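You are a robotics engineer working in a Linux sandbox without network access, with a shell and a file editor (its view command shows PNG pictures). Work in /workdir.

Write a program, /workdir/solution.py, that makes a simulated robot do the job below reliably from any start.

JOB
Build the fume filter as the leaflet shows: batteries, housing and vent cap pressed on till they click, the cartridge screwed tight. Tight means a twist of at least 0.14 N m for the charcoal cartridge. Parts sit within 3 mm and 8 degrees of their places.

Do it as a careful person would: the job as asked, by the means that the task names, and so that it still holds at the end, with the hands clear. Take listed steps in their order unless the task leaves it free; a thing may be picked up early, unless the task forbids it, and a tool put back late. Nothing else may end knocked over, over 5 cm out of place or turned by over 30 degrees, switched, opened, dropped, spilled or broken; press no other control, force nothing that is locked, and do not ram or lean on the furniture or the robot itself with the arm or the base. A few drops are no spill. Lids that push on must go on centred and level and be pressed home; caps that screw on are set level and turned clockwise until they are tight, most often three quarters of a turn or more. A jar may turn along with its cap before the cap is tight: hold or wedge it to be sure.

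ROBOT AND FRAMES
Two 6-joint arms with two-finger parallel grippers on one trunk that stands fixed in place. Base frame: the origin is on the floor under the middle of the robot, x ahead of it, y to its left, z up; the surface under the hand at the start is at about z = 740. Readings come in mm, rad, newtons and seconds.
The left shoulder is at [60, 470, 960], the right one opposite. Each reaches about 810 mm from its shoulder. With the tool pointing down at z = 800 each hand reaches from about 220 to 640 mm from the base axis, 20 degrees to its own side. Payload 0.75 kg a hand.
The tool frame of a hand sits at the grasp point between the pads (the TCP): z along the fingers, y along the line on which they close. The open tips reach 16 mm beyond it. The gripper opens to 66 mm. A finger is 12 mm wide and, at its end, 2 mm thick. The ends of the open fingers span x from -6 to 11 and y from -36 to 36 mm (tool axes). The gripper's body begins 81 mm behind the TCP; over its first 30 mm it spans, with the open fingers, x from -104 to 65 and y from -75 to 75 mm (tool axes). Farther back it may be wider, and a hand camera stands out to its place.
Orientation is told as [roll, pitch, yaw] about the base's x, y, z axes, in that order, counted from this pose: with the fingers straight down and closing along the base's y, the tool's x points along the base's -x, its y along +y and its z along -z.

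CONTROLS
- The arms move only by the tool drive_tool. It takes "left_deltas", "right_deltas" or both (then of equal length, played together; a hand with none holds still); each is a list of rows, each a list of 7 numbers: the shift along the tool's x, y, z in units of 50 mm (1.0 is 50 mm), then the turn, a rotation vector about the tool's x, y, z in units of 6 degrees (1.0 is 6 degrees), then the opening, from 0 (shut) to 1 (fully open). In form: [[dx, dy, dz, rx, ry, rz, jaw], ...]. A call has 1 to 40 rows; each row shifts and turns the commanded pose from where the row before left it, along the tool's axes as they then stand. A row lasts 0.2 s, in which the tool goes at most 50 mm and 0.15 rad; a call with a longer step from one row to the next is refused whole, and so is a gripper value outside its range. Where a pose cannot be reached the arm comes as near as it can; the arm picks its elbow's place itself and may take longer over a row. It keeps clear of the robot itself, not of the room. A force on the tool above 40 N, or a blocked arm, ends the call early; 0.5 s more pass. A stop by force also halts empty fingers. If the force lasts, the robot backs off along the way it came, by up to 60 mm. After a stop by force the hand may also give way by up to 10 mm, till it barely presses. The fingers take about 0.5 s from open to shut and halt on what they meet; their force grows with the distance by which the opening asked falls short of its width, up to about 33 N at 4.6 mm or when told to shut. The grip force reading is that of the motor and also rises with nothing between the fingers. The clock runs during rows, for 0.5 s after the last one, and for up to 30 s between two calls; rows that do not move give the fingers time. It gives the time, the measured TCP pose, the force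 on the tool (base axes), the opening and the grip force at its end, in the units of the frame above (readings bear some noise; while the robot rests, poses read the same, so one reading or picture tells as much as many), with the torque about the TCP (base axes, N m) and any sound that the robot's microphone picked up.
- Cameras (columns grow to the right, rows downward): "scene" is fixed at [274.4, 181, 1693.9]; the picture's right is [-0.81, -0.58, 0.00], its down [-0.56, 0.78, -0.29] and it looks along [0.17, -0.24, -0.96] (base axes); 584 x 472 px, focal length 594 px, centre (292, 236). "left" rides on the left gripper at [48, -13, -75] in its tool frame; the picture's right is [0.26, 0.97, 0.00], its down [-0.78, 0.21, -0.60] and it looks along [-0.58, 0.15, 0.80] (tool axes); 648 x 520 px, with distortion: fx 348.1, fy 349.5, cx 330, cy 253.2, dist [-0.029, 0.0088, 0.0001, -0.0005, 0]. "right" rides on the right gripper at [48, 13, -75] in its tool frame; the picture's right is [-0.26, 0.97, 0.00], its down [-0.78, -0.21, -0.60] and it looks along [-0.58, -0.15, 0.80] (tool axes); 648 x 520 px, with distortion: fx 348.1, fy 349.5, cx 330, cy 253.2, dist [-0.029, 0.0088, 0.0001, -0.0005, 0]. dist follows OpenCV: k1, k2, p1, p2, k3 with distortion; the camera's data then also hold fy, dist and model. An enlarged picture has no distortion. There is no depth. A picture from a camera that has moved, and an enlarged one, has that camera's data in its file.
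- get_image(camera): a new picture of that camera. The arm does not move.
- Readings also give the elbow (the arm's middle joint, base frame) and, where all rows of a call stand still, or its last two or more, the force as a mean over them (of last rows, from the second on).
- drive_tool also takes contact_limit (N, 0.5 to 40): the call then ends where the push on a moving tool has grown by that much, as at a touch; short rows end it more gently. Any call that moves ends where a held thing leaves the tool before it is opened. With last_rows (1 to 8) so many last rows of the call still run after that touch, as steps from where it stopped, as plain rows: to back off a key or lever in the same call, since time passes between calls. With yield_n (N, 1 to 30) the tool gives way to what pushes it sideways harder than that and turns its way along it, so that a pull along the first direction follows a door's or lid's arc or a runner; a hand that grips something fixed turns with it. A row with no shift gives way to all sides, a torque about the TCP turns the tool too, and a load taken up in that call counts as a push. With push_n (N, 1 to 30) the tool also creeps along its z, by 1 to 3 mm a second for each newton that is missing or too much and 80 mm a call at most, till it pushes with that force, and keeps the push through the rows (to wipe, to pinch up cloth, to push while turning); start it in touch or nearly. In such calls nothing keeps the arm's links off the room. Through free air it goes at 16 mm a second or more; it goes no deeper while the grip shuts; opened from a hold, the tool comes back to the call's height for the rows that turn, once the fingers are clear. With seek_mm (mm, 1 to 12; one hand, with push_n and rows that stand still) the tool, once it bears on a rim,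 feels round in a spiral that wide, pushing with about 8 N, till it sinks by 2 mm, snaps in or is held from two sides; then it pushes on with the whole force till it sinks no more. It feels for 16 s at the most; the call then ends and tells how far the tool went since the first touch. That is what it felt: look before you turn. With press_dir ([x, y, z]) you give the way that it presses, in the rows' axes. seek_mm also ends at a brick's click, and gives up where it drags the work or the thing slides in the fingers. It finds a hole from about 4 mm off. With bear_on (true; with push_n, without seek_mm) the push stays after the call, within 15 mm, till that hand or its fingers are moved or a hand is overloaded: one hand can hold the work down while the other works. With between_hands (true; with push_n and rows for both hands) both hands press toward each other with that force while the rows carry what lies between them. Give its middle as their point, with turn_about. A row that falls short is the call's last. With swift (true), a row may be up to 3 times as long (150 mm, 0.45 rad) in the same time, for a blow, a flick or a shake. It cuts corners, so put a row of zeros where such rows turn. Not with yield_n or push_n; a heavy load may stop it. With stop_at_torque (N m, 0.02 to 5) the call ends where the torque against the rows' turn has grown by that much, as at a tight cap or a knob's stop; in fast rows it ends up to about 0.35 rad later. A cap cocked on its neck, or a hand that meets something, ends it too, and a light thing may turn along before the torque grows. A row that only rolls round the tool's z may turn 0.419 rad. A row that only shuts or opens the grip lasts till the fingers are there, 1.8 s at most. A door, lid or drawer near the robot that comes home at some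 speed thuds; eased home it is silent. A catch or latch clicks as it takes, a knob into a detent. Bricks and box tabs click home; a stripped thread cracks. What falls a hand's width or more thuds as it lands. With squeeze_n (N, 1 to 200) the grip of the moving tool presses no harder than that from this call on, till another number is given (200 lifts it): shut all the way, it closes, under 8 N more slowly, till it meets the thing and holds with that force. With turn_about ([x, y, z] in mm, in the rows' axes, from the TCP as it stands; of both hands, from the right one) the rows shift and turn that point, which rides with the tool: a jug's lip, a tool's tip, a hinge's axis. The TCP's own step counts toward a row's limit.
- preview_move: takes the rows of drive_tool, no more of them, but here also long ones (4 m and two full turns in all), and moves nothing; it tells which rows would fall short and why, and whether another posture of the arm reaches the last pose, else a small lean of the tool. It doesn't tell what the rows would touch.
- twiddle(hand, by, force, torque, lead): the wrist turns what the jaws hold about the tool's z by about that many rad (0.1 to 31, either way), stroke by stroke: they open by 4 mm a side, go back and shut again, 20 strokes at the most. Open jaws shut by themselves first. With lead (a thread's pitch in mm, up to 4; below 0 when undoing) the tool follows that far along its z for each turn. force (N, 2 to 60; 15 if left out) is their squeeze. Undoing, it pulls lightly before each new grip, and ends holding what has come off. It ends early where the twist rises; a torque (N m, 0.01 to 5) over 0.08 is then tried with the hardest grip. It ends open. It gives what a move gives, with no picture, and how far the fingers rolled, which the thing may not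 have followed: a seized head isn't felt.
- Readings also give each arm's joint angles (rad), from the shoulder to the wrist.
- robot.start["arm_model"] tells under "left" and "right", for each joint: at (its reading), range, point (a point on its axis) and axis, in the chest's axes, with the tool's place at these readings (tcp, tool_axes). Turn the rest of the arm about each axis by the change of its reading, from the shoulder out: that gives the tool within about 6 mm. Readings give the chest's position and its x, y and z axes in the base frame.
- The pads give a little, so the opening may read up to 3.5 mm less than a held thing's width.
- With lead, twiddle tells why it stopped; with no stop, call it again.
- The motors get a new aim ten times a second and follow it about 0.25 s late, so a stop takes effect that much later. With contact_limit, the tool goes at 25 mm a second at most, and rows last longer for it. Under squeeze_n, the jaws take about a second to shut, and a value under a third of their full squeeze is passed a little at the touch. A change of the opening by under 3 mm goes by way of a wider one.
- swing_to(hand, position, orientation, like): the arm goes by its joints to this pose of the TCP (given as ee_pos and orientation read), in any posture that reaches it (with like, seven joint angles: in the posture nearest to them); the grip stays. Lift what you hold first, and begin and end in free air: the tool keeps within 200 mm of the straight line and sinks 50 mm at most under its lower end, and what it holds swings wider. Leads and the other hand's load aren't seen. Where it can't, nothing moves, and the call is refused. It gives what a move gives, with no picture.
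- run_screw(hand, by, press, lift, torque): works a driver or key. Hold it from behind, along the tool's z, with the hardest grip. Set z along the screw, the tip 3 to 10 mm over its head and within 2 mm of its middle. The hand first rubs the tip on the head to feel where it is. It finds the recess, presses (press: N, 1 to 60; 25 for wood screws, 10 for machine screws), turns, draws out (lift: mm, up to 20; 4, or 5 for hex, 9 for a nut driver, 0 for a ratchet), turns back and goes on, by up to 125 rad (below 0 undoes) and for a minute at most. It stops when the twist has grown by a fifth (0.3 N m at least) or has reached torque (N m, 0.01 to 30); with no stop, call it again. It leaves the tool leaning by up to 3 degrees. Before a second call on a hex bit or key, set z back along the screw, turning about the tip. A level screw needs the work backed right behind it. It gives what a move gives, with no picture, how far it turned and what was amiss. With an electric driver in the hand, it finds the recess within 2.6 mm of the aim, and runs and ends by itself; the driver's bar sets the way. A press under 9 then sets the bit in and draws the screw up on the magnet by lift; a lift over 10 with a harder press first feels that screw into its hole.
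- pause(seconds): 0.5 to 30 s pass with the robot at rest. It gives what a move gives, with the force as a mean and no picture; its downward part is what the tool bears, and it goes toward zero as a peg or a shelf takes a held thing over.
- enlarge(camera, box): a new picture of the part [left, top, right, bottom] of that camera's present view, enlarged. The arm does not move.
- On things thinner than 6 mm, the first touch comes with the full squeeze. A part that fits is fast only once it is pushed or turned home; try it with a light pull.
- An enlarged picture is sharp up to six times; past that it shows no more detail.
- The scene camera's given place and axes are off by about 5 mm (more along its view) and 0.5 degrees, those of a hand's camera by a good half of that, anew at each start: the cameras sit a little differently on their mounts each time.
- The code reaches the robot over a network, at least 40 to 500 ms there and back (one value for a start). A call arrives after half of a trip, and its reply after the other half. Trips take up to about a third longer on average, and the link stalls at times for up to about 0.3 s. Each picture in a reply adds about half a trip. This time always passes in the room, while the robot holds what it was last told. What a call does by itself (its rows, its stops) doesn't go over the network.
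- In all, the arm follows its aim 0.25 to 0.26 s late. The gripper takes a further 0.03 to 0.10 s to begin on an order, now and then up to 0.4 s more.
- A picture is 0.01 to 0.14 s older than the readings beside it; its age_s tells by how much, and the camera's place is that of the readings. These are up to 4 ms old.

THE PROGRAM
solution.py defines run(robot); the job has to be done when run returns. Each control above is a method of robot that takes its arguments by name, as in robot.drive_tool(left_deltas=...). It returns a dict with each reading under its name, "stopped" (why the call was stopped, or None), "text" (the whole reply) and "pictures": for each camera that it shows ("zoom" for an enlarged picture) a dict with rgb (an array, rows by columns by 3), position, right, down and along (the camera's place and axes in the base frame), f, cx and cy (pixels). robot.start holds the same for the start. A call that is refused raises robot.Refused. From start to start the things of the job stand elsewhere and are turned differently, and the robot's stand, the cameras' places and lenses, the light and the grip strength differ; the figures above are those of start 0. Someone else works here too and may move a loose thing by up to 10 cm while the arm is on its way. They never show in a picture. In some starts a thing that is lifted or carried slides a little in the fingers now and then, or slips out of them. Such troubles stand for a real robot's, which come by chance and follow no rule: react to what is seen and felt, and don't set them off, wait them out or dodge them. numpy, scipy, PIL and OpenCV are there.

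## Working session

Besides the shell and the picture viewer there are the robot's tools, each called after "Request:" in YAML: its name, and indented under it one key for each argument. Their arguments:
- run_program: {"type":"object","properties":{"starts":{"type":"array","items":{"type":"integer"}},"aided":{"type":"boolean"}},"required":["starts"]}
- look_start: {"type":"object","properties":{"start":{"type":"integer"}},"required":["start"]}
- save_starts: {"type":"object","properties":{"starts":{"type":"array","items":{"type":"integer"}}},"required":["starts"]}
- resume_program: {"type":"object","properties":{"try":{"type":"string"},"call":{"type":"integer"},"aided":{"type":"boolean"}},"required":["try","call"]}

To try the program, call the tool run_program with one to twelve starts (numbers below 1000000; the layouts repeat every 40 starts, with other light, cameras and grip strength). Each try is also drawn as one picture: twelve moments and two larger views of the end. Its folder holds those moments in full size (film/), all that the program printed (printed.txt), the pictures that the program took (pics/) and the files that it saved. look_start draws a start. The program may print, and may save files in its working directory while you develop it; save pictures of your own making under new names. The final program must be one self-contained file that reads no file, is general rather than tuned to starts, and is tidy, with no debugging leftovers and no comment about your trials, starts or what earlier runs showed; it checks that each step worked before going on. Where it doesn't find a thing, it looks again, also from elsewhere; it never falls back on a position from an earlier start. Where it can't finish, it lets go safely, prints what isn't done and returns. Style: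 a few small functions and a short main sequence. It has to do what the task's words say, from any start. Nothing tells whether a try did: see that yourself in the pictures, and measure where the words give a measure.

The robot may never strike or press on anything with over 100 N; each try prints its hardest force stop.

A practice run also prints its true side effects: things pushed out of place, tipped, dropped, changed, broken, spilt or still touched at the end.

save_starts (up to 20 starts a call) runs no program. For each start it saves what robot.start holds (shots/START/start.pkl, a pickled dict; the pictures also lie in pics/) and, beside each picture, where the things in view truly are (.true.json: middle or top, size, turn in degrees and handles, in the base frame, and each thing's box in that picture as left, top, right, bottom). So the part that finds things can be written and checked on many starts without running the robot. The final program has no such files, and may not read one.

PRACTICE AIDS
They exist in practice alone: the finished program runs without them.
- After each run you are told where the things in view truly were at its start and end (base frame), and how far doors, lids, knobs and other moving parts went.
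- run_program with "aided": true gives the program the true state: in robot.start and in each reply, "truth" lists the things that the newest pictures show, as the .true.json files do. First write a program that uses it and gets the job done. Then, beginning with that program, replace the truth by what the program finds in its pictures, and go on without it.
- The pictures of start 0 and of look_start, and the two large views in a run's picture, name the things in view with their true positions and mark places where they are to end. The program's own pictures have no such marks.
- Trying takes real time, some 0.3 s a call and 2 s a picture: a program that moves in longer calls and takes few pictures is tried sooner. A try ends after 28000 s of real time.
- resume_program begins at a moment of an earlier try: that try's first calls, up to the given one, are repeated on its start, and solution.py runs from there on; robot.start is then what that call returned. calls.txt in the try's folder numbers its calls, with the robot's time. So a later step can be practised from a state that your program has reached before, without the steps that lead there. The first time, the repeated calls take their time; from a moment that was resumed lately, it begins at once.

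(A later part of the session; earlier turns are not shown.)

Request:
run_program:
  starts: [97,98,99,120,121,122,123,124,130,132]
  aided: true

```text
start 97: the program ran to its end; ended at 835 s after 423 calls; force stops 0; side effects: none; picture: runs/051_start97/film.png
truly, at the start (base frame, mm): filter chassis middle [446.0, -118.0, 750.0], turned 9.0 degrees; filter fan middle [322.0, 156.0, 750.0], turned -74.0 degrees; dust filter middle [521.0, 199.0, 750.0], turned 98.0 degrees; battery pack middle [310.0, -134.0, 751.0], turned -118.0 degrees; battery pack middle [294.0, -32.0, 751.0], turned 75.0 degrees; filter housing middle [512.0, 50.0, 760.0], turned 91.0 degrees; charcoal cartridge middle [406.0, 96.0, 768.0], turned 8.0 degrees; vent cap middle [409.0, -235.0, 752.0], turned -149.0 degrees; locating cone middle [338.0, 287.0, 748.0], turned 90.0 degrees; pouring gate middle [430.0, 303.0, 749.0], turned -70.0 degrees; locating cone middle [350.0, 341.0, 748.0], turned 90.0 degrees; locating cone middle [338.0, 395.0, 748.0], turned 90.0 degrees; printed tram middle [438.0, 375.0, 751.0], turned -98.0 degrees; parting bed middle [533.0, 355.0, 751.0], turned -87.0 degrees
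truly, at the end (base frame, mm): filter chassis middle [444.0, -121.0, 750.0], turned 8.0 degrees; dust filter middle [444.0, -121.0, 843.0], turned 18.0 degrees; filter housing middle [444.0, -121.0, 771.0], turned 7.0 degrees; charcoal cartridge middle [444.0, -121.0, 812.0], turned -37.0 degrees; vent cap middle [444.0, -121.0, 846.0], turned -83.0 degrees; scrap tray middle [496.0, -605.0, 753.0], turned 0.0 degrees; thumb nut middle [436.0, -815.0, 794.0], turned -90.0 degrees
The fume filter is built.

start 98: the program ran to its end; ended at 880 s after 498 calls; force stops 0; side effects: none; picture: runs/051_start98/film.png
truly, at the start (base frame, mm): filter chassis middle [484.0, 68.0, 750.0], turned 133.0 degrees; filter fan middle [320.0, 1.0, 750.0], turned -68.0 degrees; dust filter middle [485.0, 224.0, 750.0], turned 64.0 degrees; battery pack middle [513.0, -57.0, 751.0], turned 14.0 degrees; battery pack middle [461.0, -138.0, 751.0], turned 5.0 degrees; filter housing middle [352.0, 310.0, 760.0], turned 171.0 degrees; charcoal cartridge middle [328.0, 156.0, 768.0], turned -54.0 degrees; vent cap middle [446.0, -71.0, 752.0], turned -83.0 degrees; locating cone middle [338.0, 387.0, 748.0], turned 90.0 degrees; pouring gate middle [430.0, 403.0, 749.0], turned -70.0 degrees; locating cone middle [350.0, 441.0, 748.0], turned 90.0 degrees; printed tram middle [438.0, 475.0, 751.0], turned -98.0 degrees; locating cone middle [338.0, 495.0, 748.0], turned 90.0 degrees; parting bed middle [533.0, 455.0, 751.0], turned -87.0 degrees; filter leaflet middle [738.0, 131.0, 873.0], turned -84.0 degrees
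truly, at the end (base frame, mm): filter chassis middle [454.0, 108.0, 750.0], turned 133.0 degrees; filter housing middle [454.0, 108.0, 771.0], turned 133.0 degrees; charcoal cartridge middle [454.0, 108.0, 812.0], turned -83.0 degrees; vent cap middle [454.0, 108.0, 846.0], turned -92.0 degrees; locating cone middle [338.0, 495.0, 748.0], turned 90.0 degrees; locating cone middle [350.0, 441.0, 748.0], turned 90.0 degrees; locating cone middle [338.0, 387.0, 748.0], turned 90.0 degrees; printed tram middle [438.0, 475.0, 751.0], turned -98.0 degrees; scrap tray middle [496.0, -505.0, 753.0], turned 0.0 degrees; pouring gate middle [430.0, 403.0, 749.0], turned -70.0 degrees; parting bed middle [533.0, 455.0, 751.0], turned -87.0 degrees; vat wall middle [436.0, -805.0, 780.0], turned -90.0 degrees; seal frame middle [436.0, -805.0, 762.0], turned -90.0 degrees; new film middle [436.0, -805.0, 753.0], turned -90.0 degrees; vat foot middle [436.0, -805.0, 765.0], turned -90.0 degrees
Trouble: the right arm fell short: stopped in row 6 (right hand): the held thing left the tool; the commanded pose is now the measured one
Trouble: the right arm fell short: stopped in row 12 (right hand): the held thing left the tool; the commanded pose is now the measured one
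The fume filter is built.

start 99: the program ran to its end; ended at 529 s after 241 calls; force stops 0; side effects: none; picture: runs/051_start99/film.png
truly, at the start (base frame, mm): filter chassis middle [435.0, -7.0, 750.0], turned -78.0 degrees; filter fan middle [289.0, 238.0, 750.0], turned -22.0 degrees; dust filter middle [318.0, 90.0, 750.0], turned 173.0 degrees; battery pack middle [412.0, 223.0, 751.0], turned -37.0 degrees; battery pack middle [557.0, -140.0, 751.0], turned -111.0 degrees; filter housing middle [468.0, 150.0, 760.0], turned -177.0 degrees; charcoal cartridge middle [481.0, 307.0, 768.0], turned -18.0 degrees; vent cap middle [309.0, 22.0, 752.0], turned -29.0 degrees; pouring gate middle [430.0, 403.0, 749.0], turned -70.0 degrees; locating cone middle [338.0, 387.0, 748.0], turned 90.0 degrees; locating cone middle [350.0, 441.0, 748.0], turned 90.0 degrees; printed tram middle [438.0, 475.0, 751.0], turned -98.0 degrees; parting bed middle [533.0, 455.0, 751.0], turned -87.0 degrees; filter leaflet middle [713.0, 136.0, 873.0], turned -87.0 degrees; locating cone middle [338.0, 495.0, 748.0], turned 90.0 degrees
truly, at the end (base frame, mm): filter chassis middle [403.0, -79.0, 750.0], turned -78.0 degrees; dust filter middle [318.0, 90.0, 750.0], turned 173.0 degrees; filter housing middle [402.0, -71.0, 771.0], turned 103.0 degrees; charcoal cartridge middle [481.0, 307.0, 768.0], turned -18.0 degrees; vent cap middle [309.0, 22.0, 752.0], turned -29.0 degrees; locating cone middle [338.0, 495.0, 748.0], turned 90.0 degrees; locating cone middle [350.0, 441.0, 748.0], turned 90.0 degrees; locating cone middle [338.0, 387.0, 748.0], turned 90.0 degrees; printed tram middle [438.0, 475.0, 751.0], turned -98.0 degrees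; pouring gate middle [430.0, 403.0, 749.0], turned -70.0 degrees; scrap tray middle [496.0, -505.0, 753.0], turned 0.0 degrees; parting bed middle [533.0, 455.0, 751.0], turned -87.0 degrees; vat wall middle [436.0, -805.0, 780.0], turned -90.0 degrees; seal frame middle [436.0, -805.0, 762.0], turned -90.0 degrees; new film middle [436.0, -805.0, 753.0], turned -90.0 degrees; vat foot middle [436.0, -805.0, 765.0], turned -90.0 degrees
Trouble: the left arm fell short: stopped in row 7 (left hand): the held thing left the tool; the commanded pose is now the measured one
Trouble: the left arm fell short: stopped in row 8 (left hand): the held thing left the tool; the commanded pose is now the measured one
Trouble: not found: chassis
Trouble: not found: chassis
Trouble: not found: chassis
Trouble: not found: chassis
Trouble: not found: chassis
Trouble: not found: chassis
Trouble: not found: chassis
Trouble: not found: chassis
Trouble: not found: chassis
Trouble: not found: chassis
Trouble: not found: chassis
Not done: mounting the housing; mounting the cartridge; mounting the dust filter; mounting the vent cap

start 120: the program ran to its end; ended at 692 s after 388 calls; force stops 0; side effects: none; picture: runs/051_start120/film.png
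truly, at the start (base frame, mm): filter chassis middle [424.0, 88.0, 750.0], turned -176.0 degrees; filter fan middle [285.0, 28.0, 750.0], turned 108.0 degrees; dust filter middle [381.0, 178.0, 750.0], turned -50.0 degrees; battery pack middle [353.0, -168.0, 751.0], turned 166.0 degrees; battery pack middle [431.0, -168.0, 751.0], turned 161.0 degrees; filter housing middle [572.0, 160.0, 760.0], turned 91.0 degrees; charcoal cartridge middle [457.0, -100.0, 768.0], turned -93.0 degrees; vent cap middle [567.0, -230.0, 752.0], turned 59.0 degrees; locating cone middle [338.0, 287.0, 748.0], turned 90.0 degrees; pouring gate middle [430.0, 303.0, 749.0], turned -70.0 degrees; locating cone middle [350.0, 341.0, 748.0], turned 90.0 degrees; printed tram middle [438.0, 375.0, 751.0], turned -98.0 degrees; locating cone middle [338.0, 395.0, 748.0], turned 90.0 degrees; parting bed middle [533.0, 355.0, 751.0], turned -87.0 degrees
truly, at the end (base frame, mm): filter chassis middle [424.0, 88.0, 750.0], turned -176.0 degrees; filter housing middle [424.0, 88.0, 771.0], turned -176.0 degrees; charcoal cartridge middle [424.0, 88.0, 812.0], turned -47.0 degrees; vent cap middle [424.0, 88.0, 846.0], turned 94.0 degrees; locating cone middle [338.0, 395.0, 748.0], turned 90.0 degrees; locating cone middle [350.0, 341.0, 748.0], turned 90.0 degrees; printed tram middle [438.0, 375.0, 751.0], turned -98.0 degrees; locating cone middle [338.0, 287.0, 748.0], turned 90.0 degrees; pouring gate middle [430.0, 303.0, 749.0], turned -70.0 degrees; scrap tray middle [496.0, -605.0, 753.0], turned 0.0 degrees; parting bed middle [533.0, 355.0, 751.0], turned -87.0 degrees; long mould wall middle [457.0, 755.0, 773.0], turned -90.0 degrees
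The fume filter is built.

start 121: the program ran to its end; ended at 746 s after 388 calls; force stops 0; side effects: none; picture: runs/051_start121/film.png
truly, at the start (base frame, mm): filter chassis middle [426.0, 111.0, 750.0], turned -87.0 degrees; filter fan middle [297.0, 188.0, 750.0], turned -111.0 degrees; dust filter middle [594.0, 148.0, 750.0], turned -43.0 degrees; battery pack middle [439.0, -107.0, 751.0], turned -26.0 degrees; battery pack middle [518.0, -13.0, 751.0], turned -46.0 degrees; filter housing middle [536.0, 293.0, 760.0], turned -103.0 degrees; charcoal cartridge middle [296.0, 21.0, 768.0], turned -72.0 degrees; vent cap middle [526.0, -130.0, 752.0], turned 158.0 degrees; locating cone middle [338.0, 387.0, 748.0], turned 90.0 degrees; pouring gate middle [430.0, 403.0, 749.0], turned -70.0 degrees; locating cone middle [350.0, 441.0, 748.0], turned 90.0 degrees; printed tram middle [438.0, 475.0, 751.0], turned -98.0 degrees; locating cone middle [338.0, 495.0, 748.0], turned 90.0 degrees; parting bed middle [533.0, 455.0, 751.0], turned -87.0 degrees
truly, at the end (base frame, mm): filter chassis middle [421.0, 111.0, 750.0], turned -91.0 degrees; filter housing middle [421.0, 111.0, 771.0], turned -91.0 degrees; charcoal cartridge middle [421.0, 111.0, 812.0], turned -64.0 degrees; vent cap middle [421.0, 111.0, 846.0], turned -136.0 degrees; locating cone middle [338.0, 495.0, 748.0], turned 90.0 degrees; locating cone middle [350.0, 441.0, 748.0], turned 90.0 degrees; locating cone middle [338.0, 387.0, 748.0], turned 90.0 degrees; printed tram middle [438.0, 475.0, 751.0], turned -98.0 degrees; pouring gate middle [430.0, 403.0, 749.0], turned -70.0 degrees; scrap tray middle [496.0, -505.0, 753.0], turned 0.0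 degrees; thumb nut middle [436.0, -715.0, 794.0], turned -90.0 degrees; parting bed middle [533.0, 455.0, 751.0], turned -87.0 degrees; vat wall middle [436.0, -805.0, 780.0], turned -90.0 degrees; seal frame middle [436.0, -805.0, 762.0], turned -90.0 degrees; new film middle [436.0, -805.0, 753.0], turned -90.0 degrees; vat foot middle [436.0, -805.0, 765.0], turned -90.0 degrees
Trouble: the fan is not where it was
The fume filter is built.

start 122: the program ran to its end; ended at 734 s after 377 calls; force stops 0; side effects: none; picture: runs/051_start122/film.png
truly, at the start (base frame, mm): filter chassis middle [470.0, -114.0, 750.0], turned 111.0 degrees; filter fan middle [342.0, 197.0, 750.0], turned -172.0 degrees; dust filter middle [327.0, 71.0, 750.0], turned 11.0 degrees; battery pack middle [318.0, -186.0, 751.0], turned -155.0 degrees; battery pack middle [406.0, 11.0, 751.0], turned 100.0 degrees; filter housing middle [555.0, 84.0, 760.0], turned -116.0 degrees; charcoal cartridge middle [325.0, -79.0, 768.0], turned -126.0 degrees; vent cap middle [577.0, -228.0, 752.0], turned 79.0 degrees; locating cone middle [338.0, 287.0, 748.0], turned 90.0 degrees; pouring gate middle [430.0, 303.0, 749.0], turned -70.0 degrees; locating cone middle [350.0, 341.0, 748.0], turned 90.0 degrees; printed tram middle [438.0, 375.0, 751.0], turned -98.0 degrees; locating cone middle [338.0, 395.0, 748.0], turned 90.0 degrees; parting bed middle [533.0, 355.0, 751.0], turned -87.0 degrees; filter leaflet middle [736.0, -49.0, 873.0], turned -92.0 degrees
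truly, at the end (base frame, mm): filter chassis middle [470.0, -115.0, 750.0], turned 111.0 degrees; filter fan middle [470.0, -114.0, 761.0], turned 111.0 degrees; dust filter middle [470.0, -114.0, 843.0], turned -8.0 degrees; battery pack middle [486.0, -157.0, 762.0], turned -70.0 degrees; battery pack middle [454.0, -73.0, 762.0], turned 111.0 degrees; filter housing middle [470.0, -115.0, 771.0], turned -69.0 degrees; charcoal cartridge middle [470.0, -115.0, 812.0], turned 177.0 degrees; vent cap middle [470.0, -115.0, 846.0], turned 110.0 degrees; locating cone middle [338.0, 395.0, 748.0], turned 90.0 degrees; locating cone middle [350.0, 341.0, 748.0], turned 90.0 degrees; locating cone middle [338.0, 287.0, 748.0], turned 90.0 degrees; printed tram middle [438.0, 375.0, 751.0], turned -98.0 degrees; pouring gate middle [430.0, 303.0, 749.0], turned -70.0 degrees; scrap tray middle [496.0, -605.0, 753.0], turned 0.0 degrees; parting bed middle [533.0, 355.0, 751.0], turned -87.0 degrees
Trouble: the housing is not where it was
The fume filter is built.

start 123: the program ran to its end; ended at 619 s after 349 calls; force stops 0; side effects: none; picture: runs/051_start123/film.png
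truly, at the start (base frame, mm): filter chassis middle [490.0, 45.0, 750.0], turned -174.0 degrees; filter fan middle [354.0, -120.0, 750.0], turned 140.0 degrees; dust filter middle [506.0, 141.0, 750.0], turned 1.0 degrees; battery pack middle [451.0, -248.0, 751.0], turned 90.0 degrees; battery pack middle [436.0, -200.0, 751.0], turned 92.0 degrees; filter housing middle [333.0, 103.0, 760.0], turned -117.0 degrees; charcoal cartridge middle [502.0, -136.0, 768.0], turned 156.0 degrees; vent cap middle [592.0, -172.0, 752.0], turned -68.0 degrees; locating cone middle [338.0, 287.0, 748.0], turned 90.0 degrees; pouring gate middle [430.0, 303.0, 749.0], turned -70.0 degrees; locating cone middle [350.0, 341.0, 748.0], turned 90.0 degrees; printed tram middle [438.0, 375.0, 751.0], turned -98.0 degrees; locating cone middle [338.0, 395.0, 748.0], turned 90.0 degrees; parting bed middle [533.0, 355.0, 751.0], turned -87.0 degrees; filter leaflet middle [742.0, 101.0, 873.0], turned -98.0 degrees
truly, at the end (base frame, mm): filter chassis middle [385.0, -30.0, 750.0], turned -175.0 degrees; dust filter middle [386.0, -30.0, 843.0], turned -21.0 degrees; filter housing middle [385.0, -30.0, 771.0], turned -175.0 degrees; charcoal cartridge middle [385.0, -30.0, 812.0], turned -174.0 degrees; vent cap middle [385.0, -30.0, 846.0], turned -40.0 degrees; locating cone middle [338.0, 395.0, 748.0], turned 90.0 degrees; locating cone middle [350.0, 341.0, 748.0], turned 90.0 degrees; printed tram middle [438.0, 375.0, 751.0], turned -98.0 degrees; locating cone middle [338.0, 287.0, 748.0], turned 90.0 degrees; pouring gate middle [430.0, 303.0, 749.0], turned -70.0 degrees; scrap tray middle [496.0, -605.0, 753.0], turned 0.0 degrees; parting bed middle [533.0,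 355.0, 751.0], turned -87.0 degrees
The fume filter is built.

start 124: the program ran to its end; ended at 876 s after 408 calls; force stops 0; side effects: none; picture: runs/051_start124/film.png
truly, at the start (base frame, mm): filter chassis middle [377.0, 46.0, 750.0], turned -154.0 degrees; filter fan middle [567.0, 38.0, 750.0], turned 86.0 degrees; dust filter middle [294.0, 237.0, 750.0], turned 32.0 degrees; battery pack middle [508.0, 8.0, 751.0], turned 20.0 degrees; battery pack middle [549.0, -145.0, 751.0], turned 35.0 degrees; filter housing middle [472.0, 201.0, 760.0], turned -121.0 degrees; charcoal cartridge middle [323.0, -84.0, 768.0], turned 163.0 degrees; vent cap middle [479.0, -130.0, 752.0], turned 14.0 degrees; locating cone middle [338.0, 337.0, 748.0], turned 90.0 degrees; locating cone middle [350.0, 391.0, 748.0], turned 90.0 degrees
truly, at the end (base frame, mm): filter chassis middle [378.0, 48.0, 750.0], turned -154.0 degrees; filter housing middle [378.0, 48.0, 771.0], turned 26.0 degrees; charcoal cartridge middle [378.0, 48.0, 812.0], turned 162.0 degrees; vent cap middle [378.0, 48.0, 846.0], turned 26.0 degrees; locating cone middle [338.0, 445.0, 748.0], turned 90.0 degrees; locating cone middle [350.0, 391.0, 748.0], turned 90.0 degrees; locating cone middle [338.0, 337.0, 748.0], turned 90.0 degrees; printed tram middle [438.0, 425.0, 751.0], turned -98.0 degrees; pouring gate middle [430.0, 353.0, 749.0], turned -70.0 degrees; scrap tray middle [496.0, -555.0, 753.0], turned 0.0 degrees; parting bed middle [533.0, 405.0, 751.0], turned -87.0 degrees; long mould wall middle [457.0, 805.0, 773.0], turned -90.0 degrees
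The fume filter is built.

start 130: the program ran to its end; ended at 759 s after 383 calls; force stops 0; side effects: none; picture: runs/051_start130/film.png
truly, at the start (base frame, mm): filter chassis middle [511.0, 4.0, 750.0], turned -176.0 degrees; filter fan middle [384.0, 4.0, 750.0], turned -75.0 degrees; dust filter middle [462.0, 146.0, 750.0], turned -171.0 degrees; battery pack middle [626.0, -241.0, 751.0], turned -68.0 degrees; battery pack middle [480.0, -107.0, 751.0], turned 134.0 degrees; filter housing middle [583.0, 199.0, 760.0], turned 42.0 degrees; charcoal cartridge middle [301.0, -51.0, 768.0], turned 81.0 degrees; vent cap middle [559.0, -101.0, 752.0], turned -62.0 degrees; locating cone middle [388.0, 287.0, 748.0], turned 90.0 degrees; pouring gate middle [480.0, 303.0, 749.0], turned -70.0 degrees; locating cone middle [400.0, 341.0, 748.0], turned 90.0 degrees; locating cone middle [388.0, 395.0, 748.0], turned 90.0 degrees; printed tram middle [488.0, 375.0, 751.0], turned -98.0 degrees
truly, at the end (base frame, mm): filter chassis middle [409.0, 63.0, 750.0], turned -177.0 degrees; filter housing middle [409.0, 63.0, 771.0], turned 3.0 degrees; charcoal cartridge middle [409.0, 63.0, 812.0], turned 93.0 degrees; vent cap middle [409.0, 63.0, 846.0], turned -42.0 degrees; locating cone middle [388.0, 395.0, 748.0], turned 90.0 degrees; locating cone middle [400.0, 341.0, 748.0], turned 90.0 degrees; locating cone middle [388.0, 287.0, 748.0], turned 90.0 degrees; printed tram middle [488.0, 375.0, 751.0], turned -98.0 degrees; pouring gate middle [480.0, 303.0, 749.0], turned -70.0 degrees; scrap tray middle [546.0, -605.0, 753.0], turned 0.0 degrees; parting bed middle [583.0, 355.0, 751.0], turned -87.0 degrees; slotted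 block middle [438.0, 755.0, 749.0], turned -90.0 degrees
Trouble: the fingers missed the chassis
The fume filter is built.

start 132: the program ran to its end; ended at 738 s after 454 calls; force stops 0; side effects: none; picture: runs/051_start132/film.png
truly, at the start (base frame, mm): filter chassis middle [495.0, -88.0, 750.0], turned -163.0 degrees; filter fan middle [441.0, 157.0, 750.0], turned 101.0 degrees; dust filter middle [295.0, 66.0, 750.0], turned -106.0 degrees; battery pack middle [356.0, -127.0, 751.0], turned -15.0 degrees; battery pack middle [534.0, 14.0, 751.0], turned 9.0 degrees; filter housing middle [575.0, 155.0, 760.0], turned 85.0 degrees; charcoal cartridge middle [370.0, 95.0, 768.0], turned 71.0 degrees; vent cap middle [303.0, -201.0, 752.0], turned -83.0 degrees; locating cone middle [338.0, 287.0, 748.0], turned 90.0 degrees; pouring gate middle [430.0, 303.0, 749.0], turned -70.0 degrees; locating cone middle [350.0, 341.0, 748.0], turned 90.0 degrees; printed tram middle [438.0, 375.0, 751.0], turned -98.0 degrees; locating cone middle [338.0, 395.0, 748.0], turned 90.0 degrees; parting bed middle [533.0, 355.0, 751.0], turned -87.0 degrees
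truly, at the end (base frame, mm): filter chassis middle [479.0, -129.0, 750.0], turned -163.0 degrees; filter housing middle [479.0, -129.0, 771.0], turned 17.0 degrees; charcoal cartridge middle [479.0, -129.0, 812.0], turned 21.0 degrees; vent cap middle [479.0, -129.0, 846.0], turned 175.0 degrees; locating cone middle [338.0, 395.0, 748.0], turned 90.0 degrees; locating cone middle [350.0, 341.0, 748.0], turned 90.0 degrees; printed tram middle [438.0, 375.0, 751.0], turned -98.0 degrees; locating cone middle [338.0, 287.0, 748.0], turned 90.0 degrees; pouring gate middle [430.0, 303.0, 749.0], turned -70.0 degrees; scrap tray middle [496.0, -605.0, 753.0], turned 0.0 degrees; parting bed middle [533.0, 355.0, 751.0], turned -87.0 degrees
Trouble: the vent cap is not where it was
The fume filter is built.
```

```bash
cd /workdir; ls; cat runs/051_start99/log.txt | cut -c1-220 | tail -120
```

```text
__pycache__
an1.py
an3.py
build.sh
cal1.py
cart1.py
dimfit.py
dimfit2.py
ed.py
exp1.py
exp2.py
exp3.py
exp4.py
exp5.py
exp6.py
exp7.py
exp8.py
exp9.py
fingfit.py
head7.py
hop1.py
hop2.py
hop3.py
hop4.py
hop5.py
hop6.py
kin0.py
lay.py
lay2.py
lay3.py
lib.py
log.sh
m.png
m.sh
mont.py
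pics
plantest.py
pt2.py
pt3.py
pt4.py
pt5.py
pt6.py
pt7.py
runs
shots
sol_034.py
solution.py
src
src_029
src_036
src_040
src_041
src_044
src_049
src_051
st1.py
st2.py
start0
sum.sh
sv1.py
sv2.py
sv3.py
sv4.py
sv5.py
sv6.py
t2.py
t5.py
t6.py
tmp
tr1.py
tr2.py
tr3.py
vt.py
x1.py
x2.py
x3.py
x4.py
x5.py
x6.py
x7.py
  #38      held battery 0.91 change [0.1 0.0 -0.1 | 0.1 0.0 -0.1] width 38.8
  #39      sight chassis 0.71 moved [0.1 -0.3 0.0 | 0.0 0.0 0.0] slack [0.2 11.6 -2.9 | -0.6 -2.2 6.1]
    line_up [0.3 0.1 10.9 | 0.1 -0.1 -0.2]
  #40      held battery 0.88 change [0.0 0.0 0.0 | 0.1 0.0 -0.1] width 38.8
  #41      sight chassis 0.71 moved [-0.1 0.2 0.0 | 0.0 0.0 0.0] slack [0.2 11.6 -3.2 | -0.6 -2.4 6.2]
    DOWN battery [0.5 -0.7 3.4 | -0.1 -0.1 -0.3] [-1.1, -2.0, 8.0]
      >> 171.9 right ['heard: snap']
    pressed 9 [2.7, 1.6, 11.0]
TRUTH 107 chas 403,-79,0 y-78; fan 404,-79,11 y12; dust 318,90,0 y173; batt 394,-35,11 y-77; batt 413,-123,11 y-77 TILT2; hous 468,150,0 y-177; cart 481,307,0 y-18; vent 309,22,0 y-29;
      found chassis (0, 0.0) 1.31 [405.0 -68.7 740.0 | 0.0 0.0 -77.7] 1
      found dust filter (0, 0.0) 1.60 [319.7 101.4 740.0 | 0.0 0.0 -0.9] 0
      found vent cap (0, 0.0) 1.48 [310.7 33.1 740.0 | 0.0 0.0 -6.2] 0
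      found housing (0, 0.0) 1.41 [470.5 161.8 740.0 | 0.0 0.0 3.2] 0
      found cartridge (0, 0.0) 1.30 [484.5 319.2 740.0 | 0.0 0.0 0.6] 0
PLAN housing 2.7L32/56(1.7,1.1) True 107
  #42      sight chassis 0.64 moved [-0.6 0.8 0.0 | 0.0 0.0 0.0] slack [0.3 9.3 -5.5 | 1.5 -1.6 -1.2]
  #43      sight chassis 0.69 moved [1.0 0.4 0.0 | 0.0 0.0 0.0] slack [0.3 9.3 -4.9 | 1.3 -1.4 -1.5]
  #44      sight chassis 0.69 moved [0.0 -0.2 0.0 | 0.0 0.0 0.0] slack [0.3 9.3 -4.9 | 1.2 -1.4 -1.6]
  #45      sight housing 0.94 moved [-1.6 -0.0 0.0 | 0.0 0.0 0.0] slack [2.8 9.4 0.1 | 1.3 -1.1 -1.3]
  #46      sight housing 0.92 moved [0.2 0.4 0.0 | 0.0 0.0 0.0] slack [2.8 9.4 -0.2 | 1.3 -1.1 -1.3]
    reach housing 37 [-0.0 -0.1 -0.9 | 0.1 0.1 0.3]
  #47      sight housing 0.81 moved [0.3 0.2 0.0 | 0.0 0.0 0.0] slack [2.8 9.4 -0.2 | 1.1 -1.1 -1.5]
    reach housing 0 [2.1 -0.5 1.4 | -0.5 -0.2 0.1]
  #48      sight housing 0.73 moved [-0.1 0.2 0.0 | 0.0 0.0 0.0] slack [2.8 9.4 -0.4 | 1.1 -1.1 -1.4]
    reach housing 0 [-0.2 0.5 -0.8 | -0.0 0.1 -0.1]
    gripped 54.8 33.2
  #49      held housing 0.68 change [0.2 0.1 0.1 | 0.1 0.0 0.1] width 54.8
      >> 217.2 left ['stopped in row 7 (left hand): the held thing left the tool; the commanded pose is now the measured one']
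Trouble: the left arm fell short: stopped in row 7 (left hand): the held thing left the tool; the commanded pose is now the measured one
TRUTH 134 chas 403,-79,0 y-78; fan 404,-79,11 y12; dust 318,90,0 y173; batt 394,-35,11 y-77; batt 413,-123,11 y-77 TILT2; hous 454,119,0 y179; cart 481,307,0 y-18; vent 309,22,0 y-29;
      found chassis (0, 0.0) 1.31 [405.0 -68.7 740.0 | 0.0 0.0 -77.7] 1
      found dust filter (0, 0.0) 1.60 [319.9 101.3 740.0 | 0.0 0.0 -1.0] 0
      found housing (0, 0.0) 1.49 [456.9 130.6 740.0 | 0.0 0.0 -1.4] 34
      found vent cap (0, 0.0) 1.45 [310.7 33.1 740.0 | 0.0 0.0 -6.2] 0
      found cartridge (0, 0.0) 1.29 [484.4 319.1 740.0 | 0.0 0.0 0.8] 0
PLAN housing 2.6L32/56(1.6,1.1) True 134
  #50      sight chassis 0.64 moved [-0.3 0.4 0.0 | 0.0 0.0 0.0] slack [-0.2 8.7 -5.5 | 1.5 -1.7 -1.2]
  #51      sight chassis 0.68 moved [1.0 0.3 0.0 | 0.0 0.0 0.0] slack [-0.2 8.7 -4.8 | 1.2 -1.4 -1.5]
  #52      sight chassis 0.69 moved [0.1 -0.2 0.0 | 0.0 0.0 0.0] slack [-0.2 8.7 -4.7 | 1.2 -1.5 -1.5]
  #53      sight housing 0.94 moved [-1.6 -0.2 0.0 | 0.0 0.0 0.0] slack [2.3 9.0 -0.2 | 1.3 -1.2 -1.2]
  #54      sight housing 0.92 moved [0.3 0.2 0.0 | 0.0 0.0 0.0] slack [2.3 9.0 -0.3 | 1.2 -1.1 -1.3]
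    reach housing 37 [-0.7 0.5 1.4 | -0.1 0.1 0.1]
  #55      sight housing 0.87 moved [0.2 0.2 0.0 | 0.0 0.0 0.0] slack [2.3 9.0 -0.8 | 1.0 -1.2 -1.4]
    reach housing 0 [1.6 -1.8 0.1 | -0.5 -0.2 0.0]
  #56      sight housing 0.87 moved [-0.3 -0.1 0.0 | 0.0 0.0 0.0] slack [2.3 9.0 -0.7 | 1.0 -1.2 -1.4]
    reach housing 0 [-1.1 -0.5 0.1 | -0.1 0.2 -0.3]
    gripped 55.2 32.8
  #57      held housing 0.90 change [0.1 0.1 -14.8 | 0.2 -0.1 0.1] width 55.1
  #58      held housing 0.85 change [-0.4 -0.1 -5.3 | -0.1 1.0 -0.0] width 54.8
  #59      sight chassis 0.81 moved [0.1 -0.3 0.0 | 0.0 0.0 0.0] slack [0.2 8.9 -4.2 | 1.1 -1.0 -1.2]
    check [0.0 -0.2 -1.1 | 0.5 -0.0 -0.2]
      >> 276.4 left ['stopped in row 8 (left hand): the held thing left the tool; the commanded pose is now the measured one']
Trouble: the left arm fell short: stopped in row 8 (left hand): the held thing left the tool; the commanded pose is now the measured one
TRUTH 165 chas 403,-79,0 y-78; fan 404,-79,11 y12; dust 318,90,0 y173; batt 394,-35,11 y-77; batt 413,-123,11 y-77; hous 402,-71,11 y103; cart 481,307,0 y-18; vent 309,22,0 y-29;
      found dust filter (0, 0.0) 1.62 [319.8 101.3 740.0 | 0.0 0.0 -1.2] 0
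      found housing (0, 0.0) 1.58 [407.1 -60.0 740.0 | 0.0 0.0 102.6] 197
      found vent cap (0, 0.0) 1.51 [310.7 33.1 740.0 | 0.0 0.0 -6.2] 0
      found cartridge (0, 0.0) 1.22 [484.4 319.2 740.0 | 0.0 0.0 0.8] 0
Trouble: not found: chassis
TRUTH 172 chas 403,-79,0 y-78; fan 404,-79,11 y12; dust 318,90,0 y173; batt 394,-35,11 y-77; batt 413,-123,11 y-77; hous 402,-71,11 y103; cart 481,307,0 y-18; vent 309,22,0 y-29;
      found dust filter (0, 0.0) 1.63 [319.8 101.1 740.0 | 0.0 0.0 -1.4] 0
      found housing (0, 0.0) 1.58 [407.2 -60.0 740.0 | 0.0 0.0 102.6] 0
      found vent cap (0, 0.0) 1.50 [310.7 33.1 740.0 | 0.0 0.0 -6.2] 0
      found cartridge (0, 0.0) 1.23 [484.5 319.1 740.0 | 0.0 0.0 0.2] 0
Trouble: not found: chassis
TRUTH 179 chas 403,-79,0 y-78; fan 404,-79,11 y12; dust 318,90,0 y173; batt 394,-35,11 y-77; batt 413,-123,11 y-77; hous 402,-71,11 y103; cart 481,307,0 y-18; vent 309,22,0 y-29;
      found dust filter (0, 0.0) 1.62 [319.8 101.2 740.0 | 0.0 0.0 -1.2] 0
      found housing (0, 0.0) 1.59 [407.1 -60.0 740.0 | 0.0 0.0 102.6] 0
      found vent cap (0, 0.0) 1.50 [310.7 33.1 740.0 | 0.0 0.0 -6.2] 0
      found cartridge (0, 0.0) 1.23 [484.5 319.2 740.0 | 0.0 0.0 0.3] 0
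Trouble: not found: chassis
TRUTH 186 chas 403,-79,0 y-78; fan 404,-79,11 y12; dust 318,90,0 y173; batt 394,-35,11 y-77; batt 413,-123,11 y-77; hous 402,-71,11 y103; cart 481,307,0 y-18; vent 309,22,0 y-29;
      found dust filter (0, 0.0) 1.62 [319.8 101.2 740.0 | 0.0 0.0 -1.1] 0
      found housing (0, 0.0) 1.59 [407.1 -60.0 740.0 | 0.0 0.0 102.6] 0
      found vent cap (0, 0.0) 1.50 [310.7 33.1 740.0 | 0.0 0.0 -6.2] 0
      found cartridge (0, 0.0) 1.23 [484.5 319.1 740.0 | 0.0 0.0 0.2] 0
Trouble: not found: chassis
TRUTH 193 chas 403,-79,0 y-78; fan 404,-79,11 y12; dust 318,90,0 y173; batt 394,-35,11 y-77; batt 413,-123,11 y-77; hous 402,-71,11 y103; cart 481,307,0 y-18; vent 309,22,0 y-29;
      found dust filter (0, 0.0) 1.61 [319.7 101.1 740.0 | 0.0 0.0 -1.4] 0
      found housing (0, 0.0) 1.58 [407.1 -60.0 740.0 | 0.0 0.0 102.6] 0
      found vent cap (0, 0.0) 1.50 [310.7 33.1 740.0 | 0.0 0.0 -6.2] 0
      found cartridge (0, 0.0) 1.23 [484.5 319.1 740.0 | 0.0 0.0 0.3] 0
Trouble: not found: chassis
TRUTH 200 chas 403,-79,0 y-78; fan 404,-79,11 y12; dust 318,90,0 y173; batt 394,-35,11 y-77; batt 413,-123,11 y-77; hous 402,-71,11 y103; cart 481,307,0 y-18; vent 309,22,0 y-29;
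      found dust filter (0, 0.0) 1.59 [319.8 101.1 740.0 | 0.0 0.0 -1.5] 0
      found housing (0, 0.0) 1.59 [407.1 -60.0 740.0 | 0.0 0.0 102.6] 0
      found vent cap (0, 0.0) 1.51 [310.7 33.1 740.0 | 0.0 0.0 -6.2] 0
      found cartridge (0, 0.0) 1.24 [484.5 319.2 740.0 | 0.0 0.0 0.5] 0
Trouble: not found: chassis
TRUTH 207 chas 403,-79,0 y-78; fan 404,-79,11 y12; dust 318,90,0 y173; batt 394,-35,11 y-77; batt 413,-123,11 y-77; hous 402,-71,11 y103; cart 481,307,0 y-18; vent 309,22,0 y-29;
      found dust filter (0, 0.0) 1.63 [319.8 101.1 740.0 | 0.0 0.0 -1.3] 0
      found housing (0, 0.0) 1.59 [407.2 -60.0 740.0 | 0.0 0.0 102.6] 0
      found vent cap (0, 0.0) 1.51 [310.7 33.1 740.0 | 0.0 0.0 -6.2] 0
      found cartridge (0, 0.0) 1.22 [484.5 319.1 740.0 | 0.0 0.0 0.3] 0
Trouble: not found: chassis
TRUTH 214 chas 403,-79,0 y-78; fan 404,-79,11 y12; dust 318,90,0 y173; batt 394,-35,11 y-77; batt 413,-123,11 y-77; hous 402,-71,11 y103; cart 481,307,0 y-18; vent 309,22,0 y-29;
      found housing (0, 0.0) 1.59 [407.1 -60.0 740.0 | 0.0 0.0 102.6] 0
      found dust filter (0, 0.0) 1.53 [319.7 100.9 740.0 | 0.0 0.0 -1.0] 0
      found vent cap (0, 0.0) 1.50 [310.7 33.1 740.0 | 0.0 0.0 -6.2] 0
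      found cartridge (0, 0.0) 1.23 [484.5 319.1 740.0 | 0.0 0.0 0.3] 0
Trouble: not found: chassis
TRUTH 221 chas 403,-79,0 y-78; fan 404,-79,11 y12; dust 318,90,0 y173; batt 394,-35,11 y-77; batt 413,-123,11 y-77; hous 402,-71,11 y103; cart 481,307,0 y-18; vent 309,22,0 y-29;
      found dust filter (0, 0.0) 1.61 [319.8 101.1 740.0 | 0.0 0.0 -1.4] 0
      found housing (0, 0.0) 1.58 [407.1 -60.0 740.0 | 0.0 0.0 102.6] 0
      found vent cap (0, 0.0) 1.50 [310.7 33.1 740.0 | 0.0 0.0 -6.2] 0
      found cartridge (0, 0.0) 1.24 [484.5 319.2 740.0 | 0.0 0.0 0.3] 0
Trouble: not found: chassis
TRUTH 228 chas 403,-79,0 y-78; fan 404,-79,11 y12; dust 318,90,0 y173; batt 394,-35,11 y-77; batt 413,-123,11 y-77; hous 402,-71,11 y103; cart 481,307,0 y-18; vent 309,22,0 y-29;
      found dust filter (0, 0.0) 1.62 [319.9 101.4 740.0 | 0.0 0.0 -1.1] 0
      found housing (0, 0.0) 1.58 [407.1 -60.0 740.0 | 0.0 0.0 102.6] 0
      found vent cap (0, 0.0) 1.51 [310.7 33.1 740.0 | 0.0 0.0 -6.2] 0
      found cartridge (0, 0.0) 1.23 [484.5 319.2 740.0 | 0.0 0.0 0.4] 0
Trouble: not found: chassis
TRUTH 235 chas 403,-79,0 y-78; fan 404,-79,11 y12; dust 318,90,0 y173; batt 394,-35,11 y-77; batt 413,-123,11 y-77; hous 402,-71,11 y103; cart 481,307,0 y-18; vent 309,22,0 y-29;
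      found dust filter (0, 0.0) 1.62 [319.8 101.2 740.0 | 0.0 0.0 -1.2] 0
      found housing (0, 0.0) 1.59 [407.1 -60.0 740.0 | 0.0 0.0 102.6] 0
      found vent cap (0, 0.0) 1.50 [310.7 33.1 740.0 | 0.0 0.0 -6.2] 0
      found cartridge (0, 0.0) 1.23 [484.5 319.1 740.0 | 0.0 0.0 0.3] 0
Trouble: not found: chassis
Not done: mounting the housing; mounting the cartridge; mounting the dust filter; mounting the vent cap
```

```bash
cd /workdir; wc -l src/*; cat src/g_survey.py src/h_main.py
```

```text
  161 src/a_geom.py
   57 src/b_parts.py
  146 src/c_see.py
   42 src/d_kin.py
  159 src/e_arm.py
  370 src/f_plan.py
   92 src/g_survey.py
  379 src/h_job.py
  156 src/h_main.py
   94 src/y_debug.py
 1656 total


# ---------------------------------------------------------------- finding the parts in a picture of the whole bench

CELL, BORDER = 2.5, 40
CHART = np.stack(np.meshgrid(*(np.arange(low - CELL * BORDER, high + CELL * BORDER, CELL) for low, high in BENCH), indexing="ij"), -1)
INNER = np.s_[BORDER:-BORDER, BORDER:-BORDER]
PERCHES = (14, 44, 96)  # the heights at which a part may come to lie on the assembly


class Chart:
    """A view redrawn as from straight above, with its colours told against the mat's."""

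    def __init__(self, view):
        self.view, self.plain = view, 0.0
        middle = norm(CHART - (420, 20)) < 140
        self.plain = np.nanmedian(self.colours(0)[middle], 0)
        mask = cv2.morphologyEx(np.uint8(self.likeness(np.zeros(3), 0) > 0.5), cv2.MORPH_OPEN, np.ones((5, 5)))
        labels = cv2.connectedComponents(mask)[1]
        self.mat = np.percentile(CHART[labels == np.bincount(labels[middle & (mask > 0)], minlength=1).argmax()], (0.3, 99.7), 0)

    def colours(self, height):
        view = self.view
        pixels = view.project(apply(inv(view.pose), np.dstack([CHART, np.full(CHART.shape[:2], TABLE + height)])))
        return np.where(view.shows(pixels, 0)[..., None], np.log(view.sample(view.smooth, pixels) + 15) - self.plain, np.nan)

    def likeness(self, colour, height):
        off = self.colours(height) - colour
        light = off.mean(-1)
        hue = norm(off - light[..., None]) / (0.06 + 0.2 * norm(colour - colour.mean()))
        return np.nan_to_num(1 / (1 + (light / 0.3) ** 2 + hue ** 2)).astype(np.float32)

    def marks(self, thing, lift):
        """For each face that shows: where the chart has its colour, and points just inside and just outside its edge."""
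        above = np.array([0, 0, 1e4])
        for face in thing.faces:
            edge, out, _ = face.outline(above, max(4, np.ptp(face.points[:, :2], axis=0).max() / 14))
            shown = ~np.any([p.hides(above, edge - 3 * out + (0, 0, 7), 0) for p in thing.pieces if p.solid], 0)
            if shown.mean() > 0.3:
                yield self.likeness(face.tint, face.points[0, 2] + lift), (edge - 3 * out)[shown], (edge + 4 * out)[shown]

    def by_colour(self, thing, lift):
        """The likeliest poses of a thing at some height over the table, each with a score."""
        marks, places = list(self.marks(thing, lift)), CHART[INNER]
        period = 2 * np.pi / (1 if thing.name == "chassis" else max(thing.kind.sides, 2))
        yaws = [0.0] if thing.kind.sides == ROUND else np.arange(0, period, 4 / thing.radius)
        scores = np.zeros((len(yaws), *places.shape[:2]), np.float32)
        for (score, yaw), (likeness, *rings) in itertools.product(zip(scores, yaws), marks):
            for points, sign in zip(rings, (1, -1)):
                cells = np.rint(apply(spin(yaw), points)[:, :2] / CELL).astype(int) + BORDER
                score += sum(likeness[i:i + len(score), j:j + score.shape[1]] for i, j in cells) * (sign / len(cells) / len(marks))
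        best = scores.max(0) - np.minimum(norm(places - places.clip(*self.mat)) / 400, 0.2)
        for _ in range(4):
            i, j = np.unravel_index(best.argmax(), best.shape)
            yield best[i, j], flat(*places[i, j], yaws[scores[:, i, j].argmax()], TABLE + lift)
            best[norm(places - places[i, j]) < 25] = -1

    def finds(self, thing, lift):
        """Those poses, moved onto the picture's edges and scored by them too."""
        nudges = (0, -30, 30) if thing.name == "fan" else (0, -7.5, 7.5) if thing.name == "vent cap" else (0,)
        for (score, at), end in itertools.product(self.by_colour(thing, lift), (0, np.pi) if thing.kind.sides == 1 else (0,)):
            if score > 0.2:
                guess = inv(self.view.pose) @ at @ spin(end)
                starts = [guess @ spin(deg(a)) for a in nudges]
                T, edges = best_fit(self.view, thing.pieces, starts, guess, [4, 4, 0.5, 0.01, 0.01, 0.5], reaches=(4, 3, 2, 2))
                yield score + edges, flat(*(self.view.pose @ T)[:2, 3], yaw_of(self.view.pose @ T), TABLE + lift)

    def ways(self, thing, fallen):
        """Scored poses and postures of a thing. One that may have fallen can lie tipped over, or on the assembly."""
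        ways = [(UPRIGHT, 0, 0.0)]
        if fallen and thing.name in FALLS:
            ways += [(posture, 0, 0.42) for posture in FALLS[thing.name]] + [(UPRIGHT, lift, 0.1) for lift in PERCHES]
        for posture, lift, doubt in ways:
            for score, at in self.finds(thing if posture == thing.posture else Thing(thing.name, None, posture), lift):
                as_before = 0.05 * np.cos(yaw_of(inv(thing.pose) @ at)) if posture == thing.posture != UPRIGHT else 0
                if score > 0.85 + doubt / 2:
                    yield score - doubt + as_before, at, posture, thing

    def locate(self, things, known=(), fallen=()):
        """Give their poses to those of the things that show apart from the known ones. Returns the rest."""
        missing, known = list(things), list(known)
        finds = [find for thing in things for find in self.ways(thing, thing.name in fallen)]
        for score, at, posture, thing in sorted(finds, key=lambda find: (find[3].name != "chassis", -find[0])):
            gap = min([25] + [other.gap(apply(at, [(0, 0, 5)])) for other in known])
            if thing in missing and (0 < gap < 12 if at[2, 3] > TABLE else gap > 8):
                print("      found", thing.name, tuple(posture), "%.2f" % score, show(at), "" if thing.pose is None else "%.0f" % norm(at[:2, 3] - thing.pose[:2, 3]))  #D
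                if posture != thing.posture:
                    thing.lay(posture)
                thing.pose = at
                missing.remove(thing)
                known.append(thing)
        return missing


# ---------------------------------------------------------------- the job

def scene_chart(bench):
    corners = bench.scene.project(apply(inv(bench.scene.pose), list(itertools.product(*BENCH, (TABLE, TABLE + 60)))))
    box = [int(v) for v in np.clip([corners.min(0), corners.max(0)], 0, bench.scene.size - 1).ravel()]
    return Chart(View(bench.robot.enlarge(camera="scene", box=box)["pictures"]["zoom"]))


def park(bench):
    for arm in bench.arms:
        if norm(arm.tool[:3, 3] - arm.home[:3, 3]) > 40:
            carry(arm, arm.home, bench.others())
        if arm.astray:
            arm.restate_aim()


def survey(bench):
    """Find everything anew with the arms out of the way: by the scene camera, and what it misses by the hands' cameras."""
    park(bench)
    chart = scene_chart(bench)
    bench.mat, missing = chart.mat, chart.locate([bench.base, *bench.loose], (), bench.fallen)
    for arm in bench.arms:
        if missing:
            arm.jaw = OPEN
            carry(arm, pose((300, -(90 + bench.troubles % 3 * 60) * arm.chain.sense, 1060), DOWN), [])
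            missing = Chart(arm.view()).locate(missing, bench.others(*missing), bench.fallen)
            park(bench)
    bench.fallen |= {thing.name for thing in missing}
    if missing:
        raise Trouble("not found: " + ", ".join(thing.name for thing in missing))


def put_away(bench, arm):
    """Stand the part that a hand holds on a free spot of the mat, away from where the hand has been."""
    thing = arm.load.thing
    arm.move(shift(z=20) @ arm.tool)
    if scene_chart(bench).locate([bench.base]):
        Chart(arm.view()).locate([bench.base])
    grasp = to_better_place(bench, thing, [arm.load], [Thing("cartridge", flat(*arm.tool[:2, 3], 0))])
    set_down(arm, grasp.end if grasp.arm else arm.load.start, bench.others(thing))


def free_hands(bench):
    """After a mishap, put away what a hand still has between its fingers, and open them."""
    for arm in bench.arms:
        for _ in range(2):
            if arm.load:
                arm.grip(0)
            if arm.load and arm.width > 15:
                tries(bench, lambda bench: put_away(bench, arm))
        if arm.jaw == 0:
            let_go(arm)
            withdraw(arm)
        arm.load = None


def come_down(bench, grips):
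    """Bring a hand down on the assembly with one of these grips. Returns the grasp."""
    grasp = cheapest(grasps_at(bench, bench.base, grips))
    if not grasp.arm:
        raise Trouble("the assembly is out of reach")
    reach(grasp, bench.loose)
    return grasp


def mount(bench, grasp):
    """Take a part, put it in its seat and fasten it."""
    arm, part, base = grasp.arm, grasp.thing, bench.base
    seat, others = inv(base.pose) @ grasp.end, bench.others(part, base)
    rehearsed = part.kind.hides and rehearse(grasp, base, seat, [part, *others])
    pick(grasp, [base, *others])
    bring_over(arm, base, seat, others, rehearsed)
    clicked = insert(arm, base, seat, others)
    built, screwed = base.plus(part, seat), part.name == "cartridge"
    if not screwed:
        let_go(arm)
        if not clicked and not seated(part, lie(arm, part, built, seat), 3, 8):
            raise Trouble(f"the {part.name} does not stay in its seat")
    arm.load, bench.base, bench.untight = None, built, screwed
    bench.steps.pop(0)
    bench.loose.remove(part)
    bench.cap_loose = part.name == "vent cap" and not clicked
    if part.kind.press:
        bench.relatched()
    if screwed:
        screw(bench, arm)
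    else:
        withdraw(arm)


def press_home(bench, grips):
    """Press with the fingertips till a latch snaps. If none does, twice, the part has to be all the way down already."""
    snaps = bench.snaps()
    for force in (15, 21):
        grasp = come_down(bench, grips)
        if bench.snaps() == snaps:
            grasp.arm.press(force)
        height = (grasp.arm.tool @ grasp.hold)[2, 3]
        print("  TIPS", bench.snaps() > snaps, "%.1f" % (height - TABLE))  #D
        withdraw(grasp.arm)
        if bench.snaps() > snaps:
            return
    if height > TABLE + 1.5:
        raise Trouble("a latch does not take")


def advance(bench):
    """Make the next move."""
    if bench.unlatched():
        press_home(bench, ON_HOUSING)
        bench.relatched()
        bench.cap_loose = not bench.steps  # it may have been the cap that let go
    elif bench.cap_loose:
        press_home(bench, ON_CAP)  # its click in a firm grip would jolt the housing off
        bench.cap_loose = False
    elif bench.untight and not bench.too_far_to_screw():
        screw(bench, come_down(bench, ON_CARTRIDGE).arm)
    else:
        grasp = next_grasp(bench)
        print("PLAN", grasp.thing.name, desc(grasp), grasp.mounts, bench.robot.n)  #D
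        others = bench.others(grasp.thing)
        if grasp.slides:
            drag(grasp, others)
        elif grasp.mounts:
            mount(bench, grasp)
        else:
            relocate(grasp, others)


def tries(bench, *steps):
    """Take these steps in turn. Returns whether all went well."""
    try:
        for step in steps:
            step(bench)
    except (Trouble, bench.robot.Refused) as trouble:
        print("Trouble:", trouble)
        bench.troubles += 1
        bench.fallen |= {arm.load.thing.name for arm in bench.arms if arm.load}
        return False
    return True


def run(robot):
    robot = Counted(robot)  #D
    bench = Bench(robot)
    for _ in range(60):
        ready = tries(bench, free_hands, survey)
        if not bench.undone() or bench.troubles > 12:
            break
        if ready:
            checkpoint(bench)  #D
            tries(bench, advance)
    tries(bench, free_hands, park)
    print("Not done: " + "; ".join(bench.undone()) if bench.undone() else "The fume filter is built.")
```

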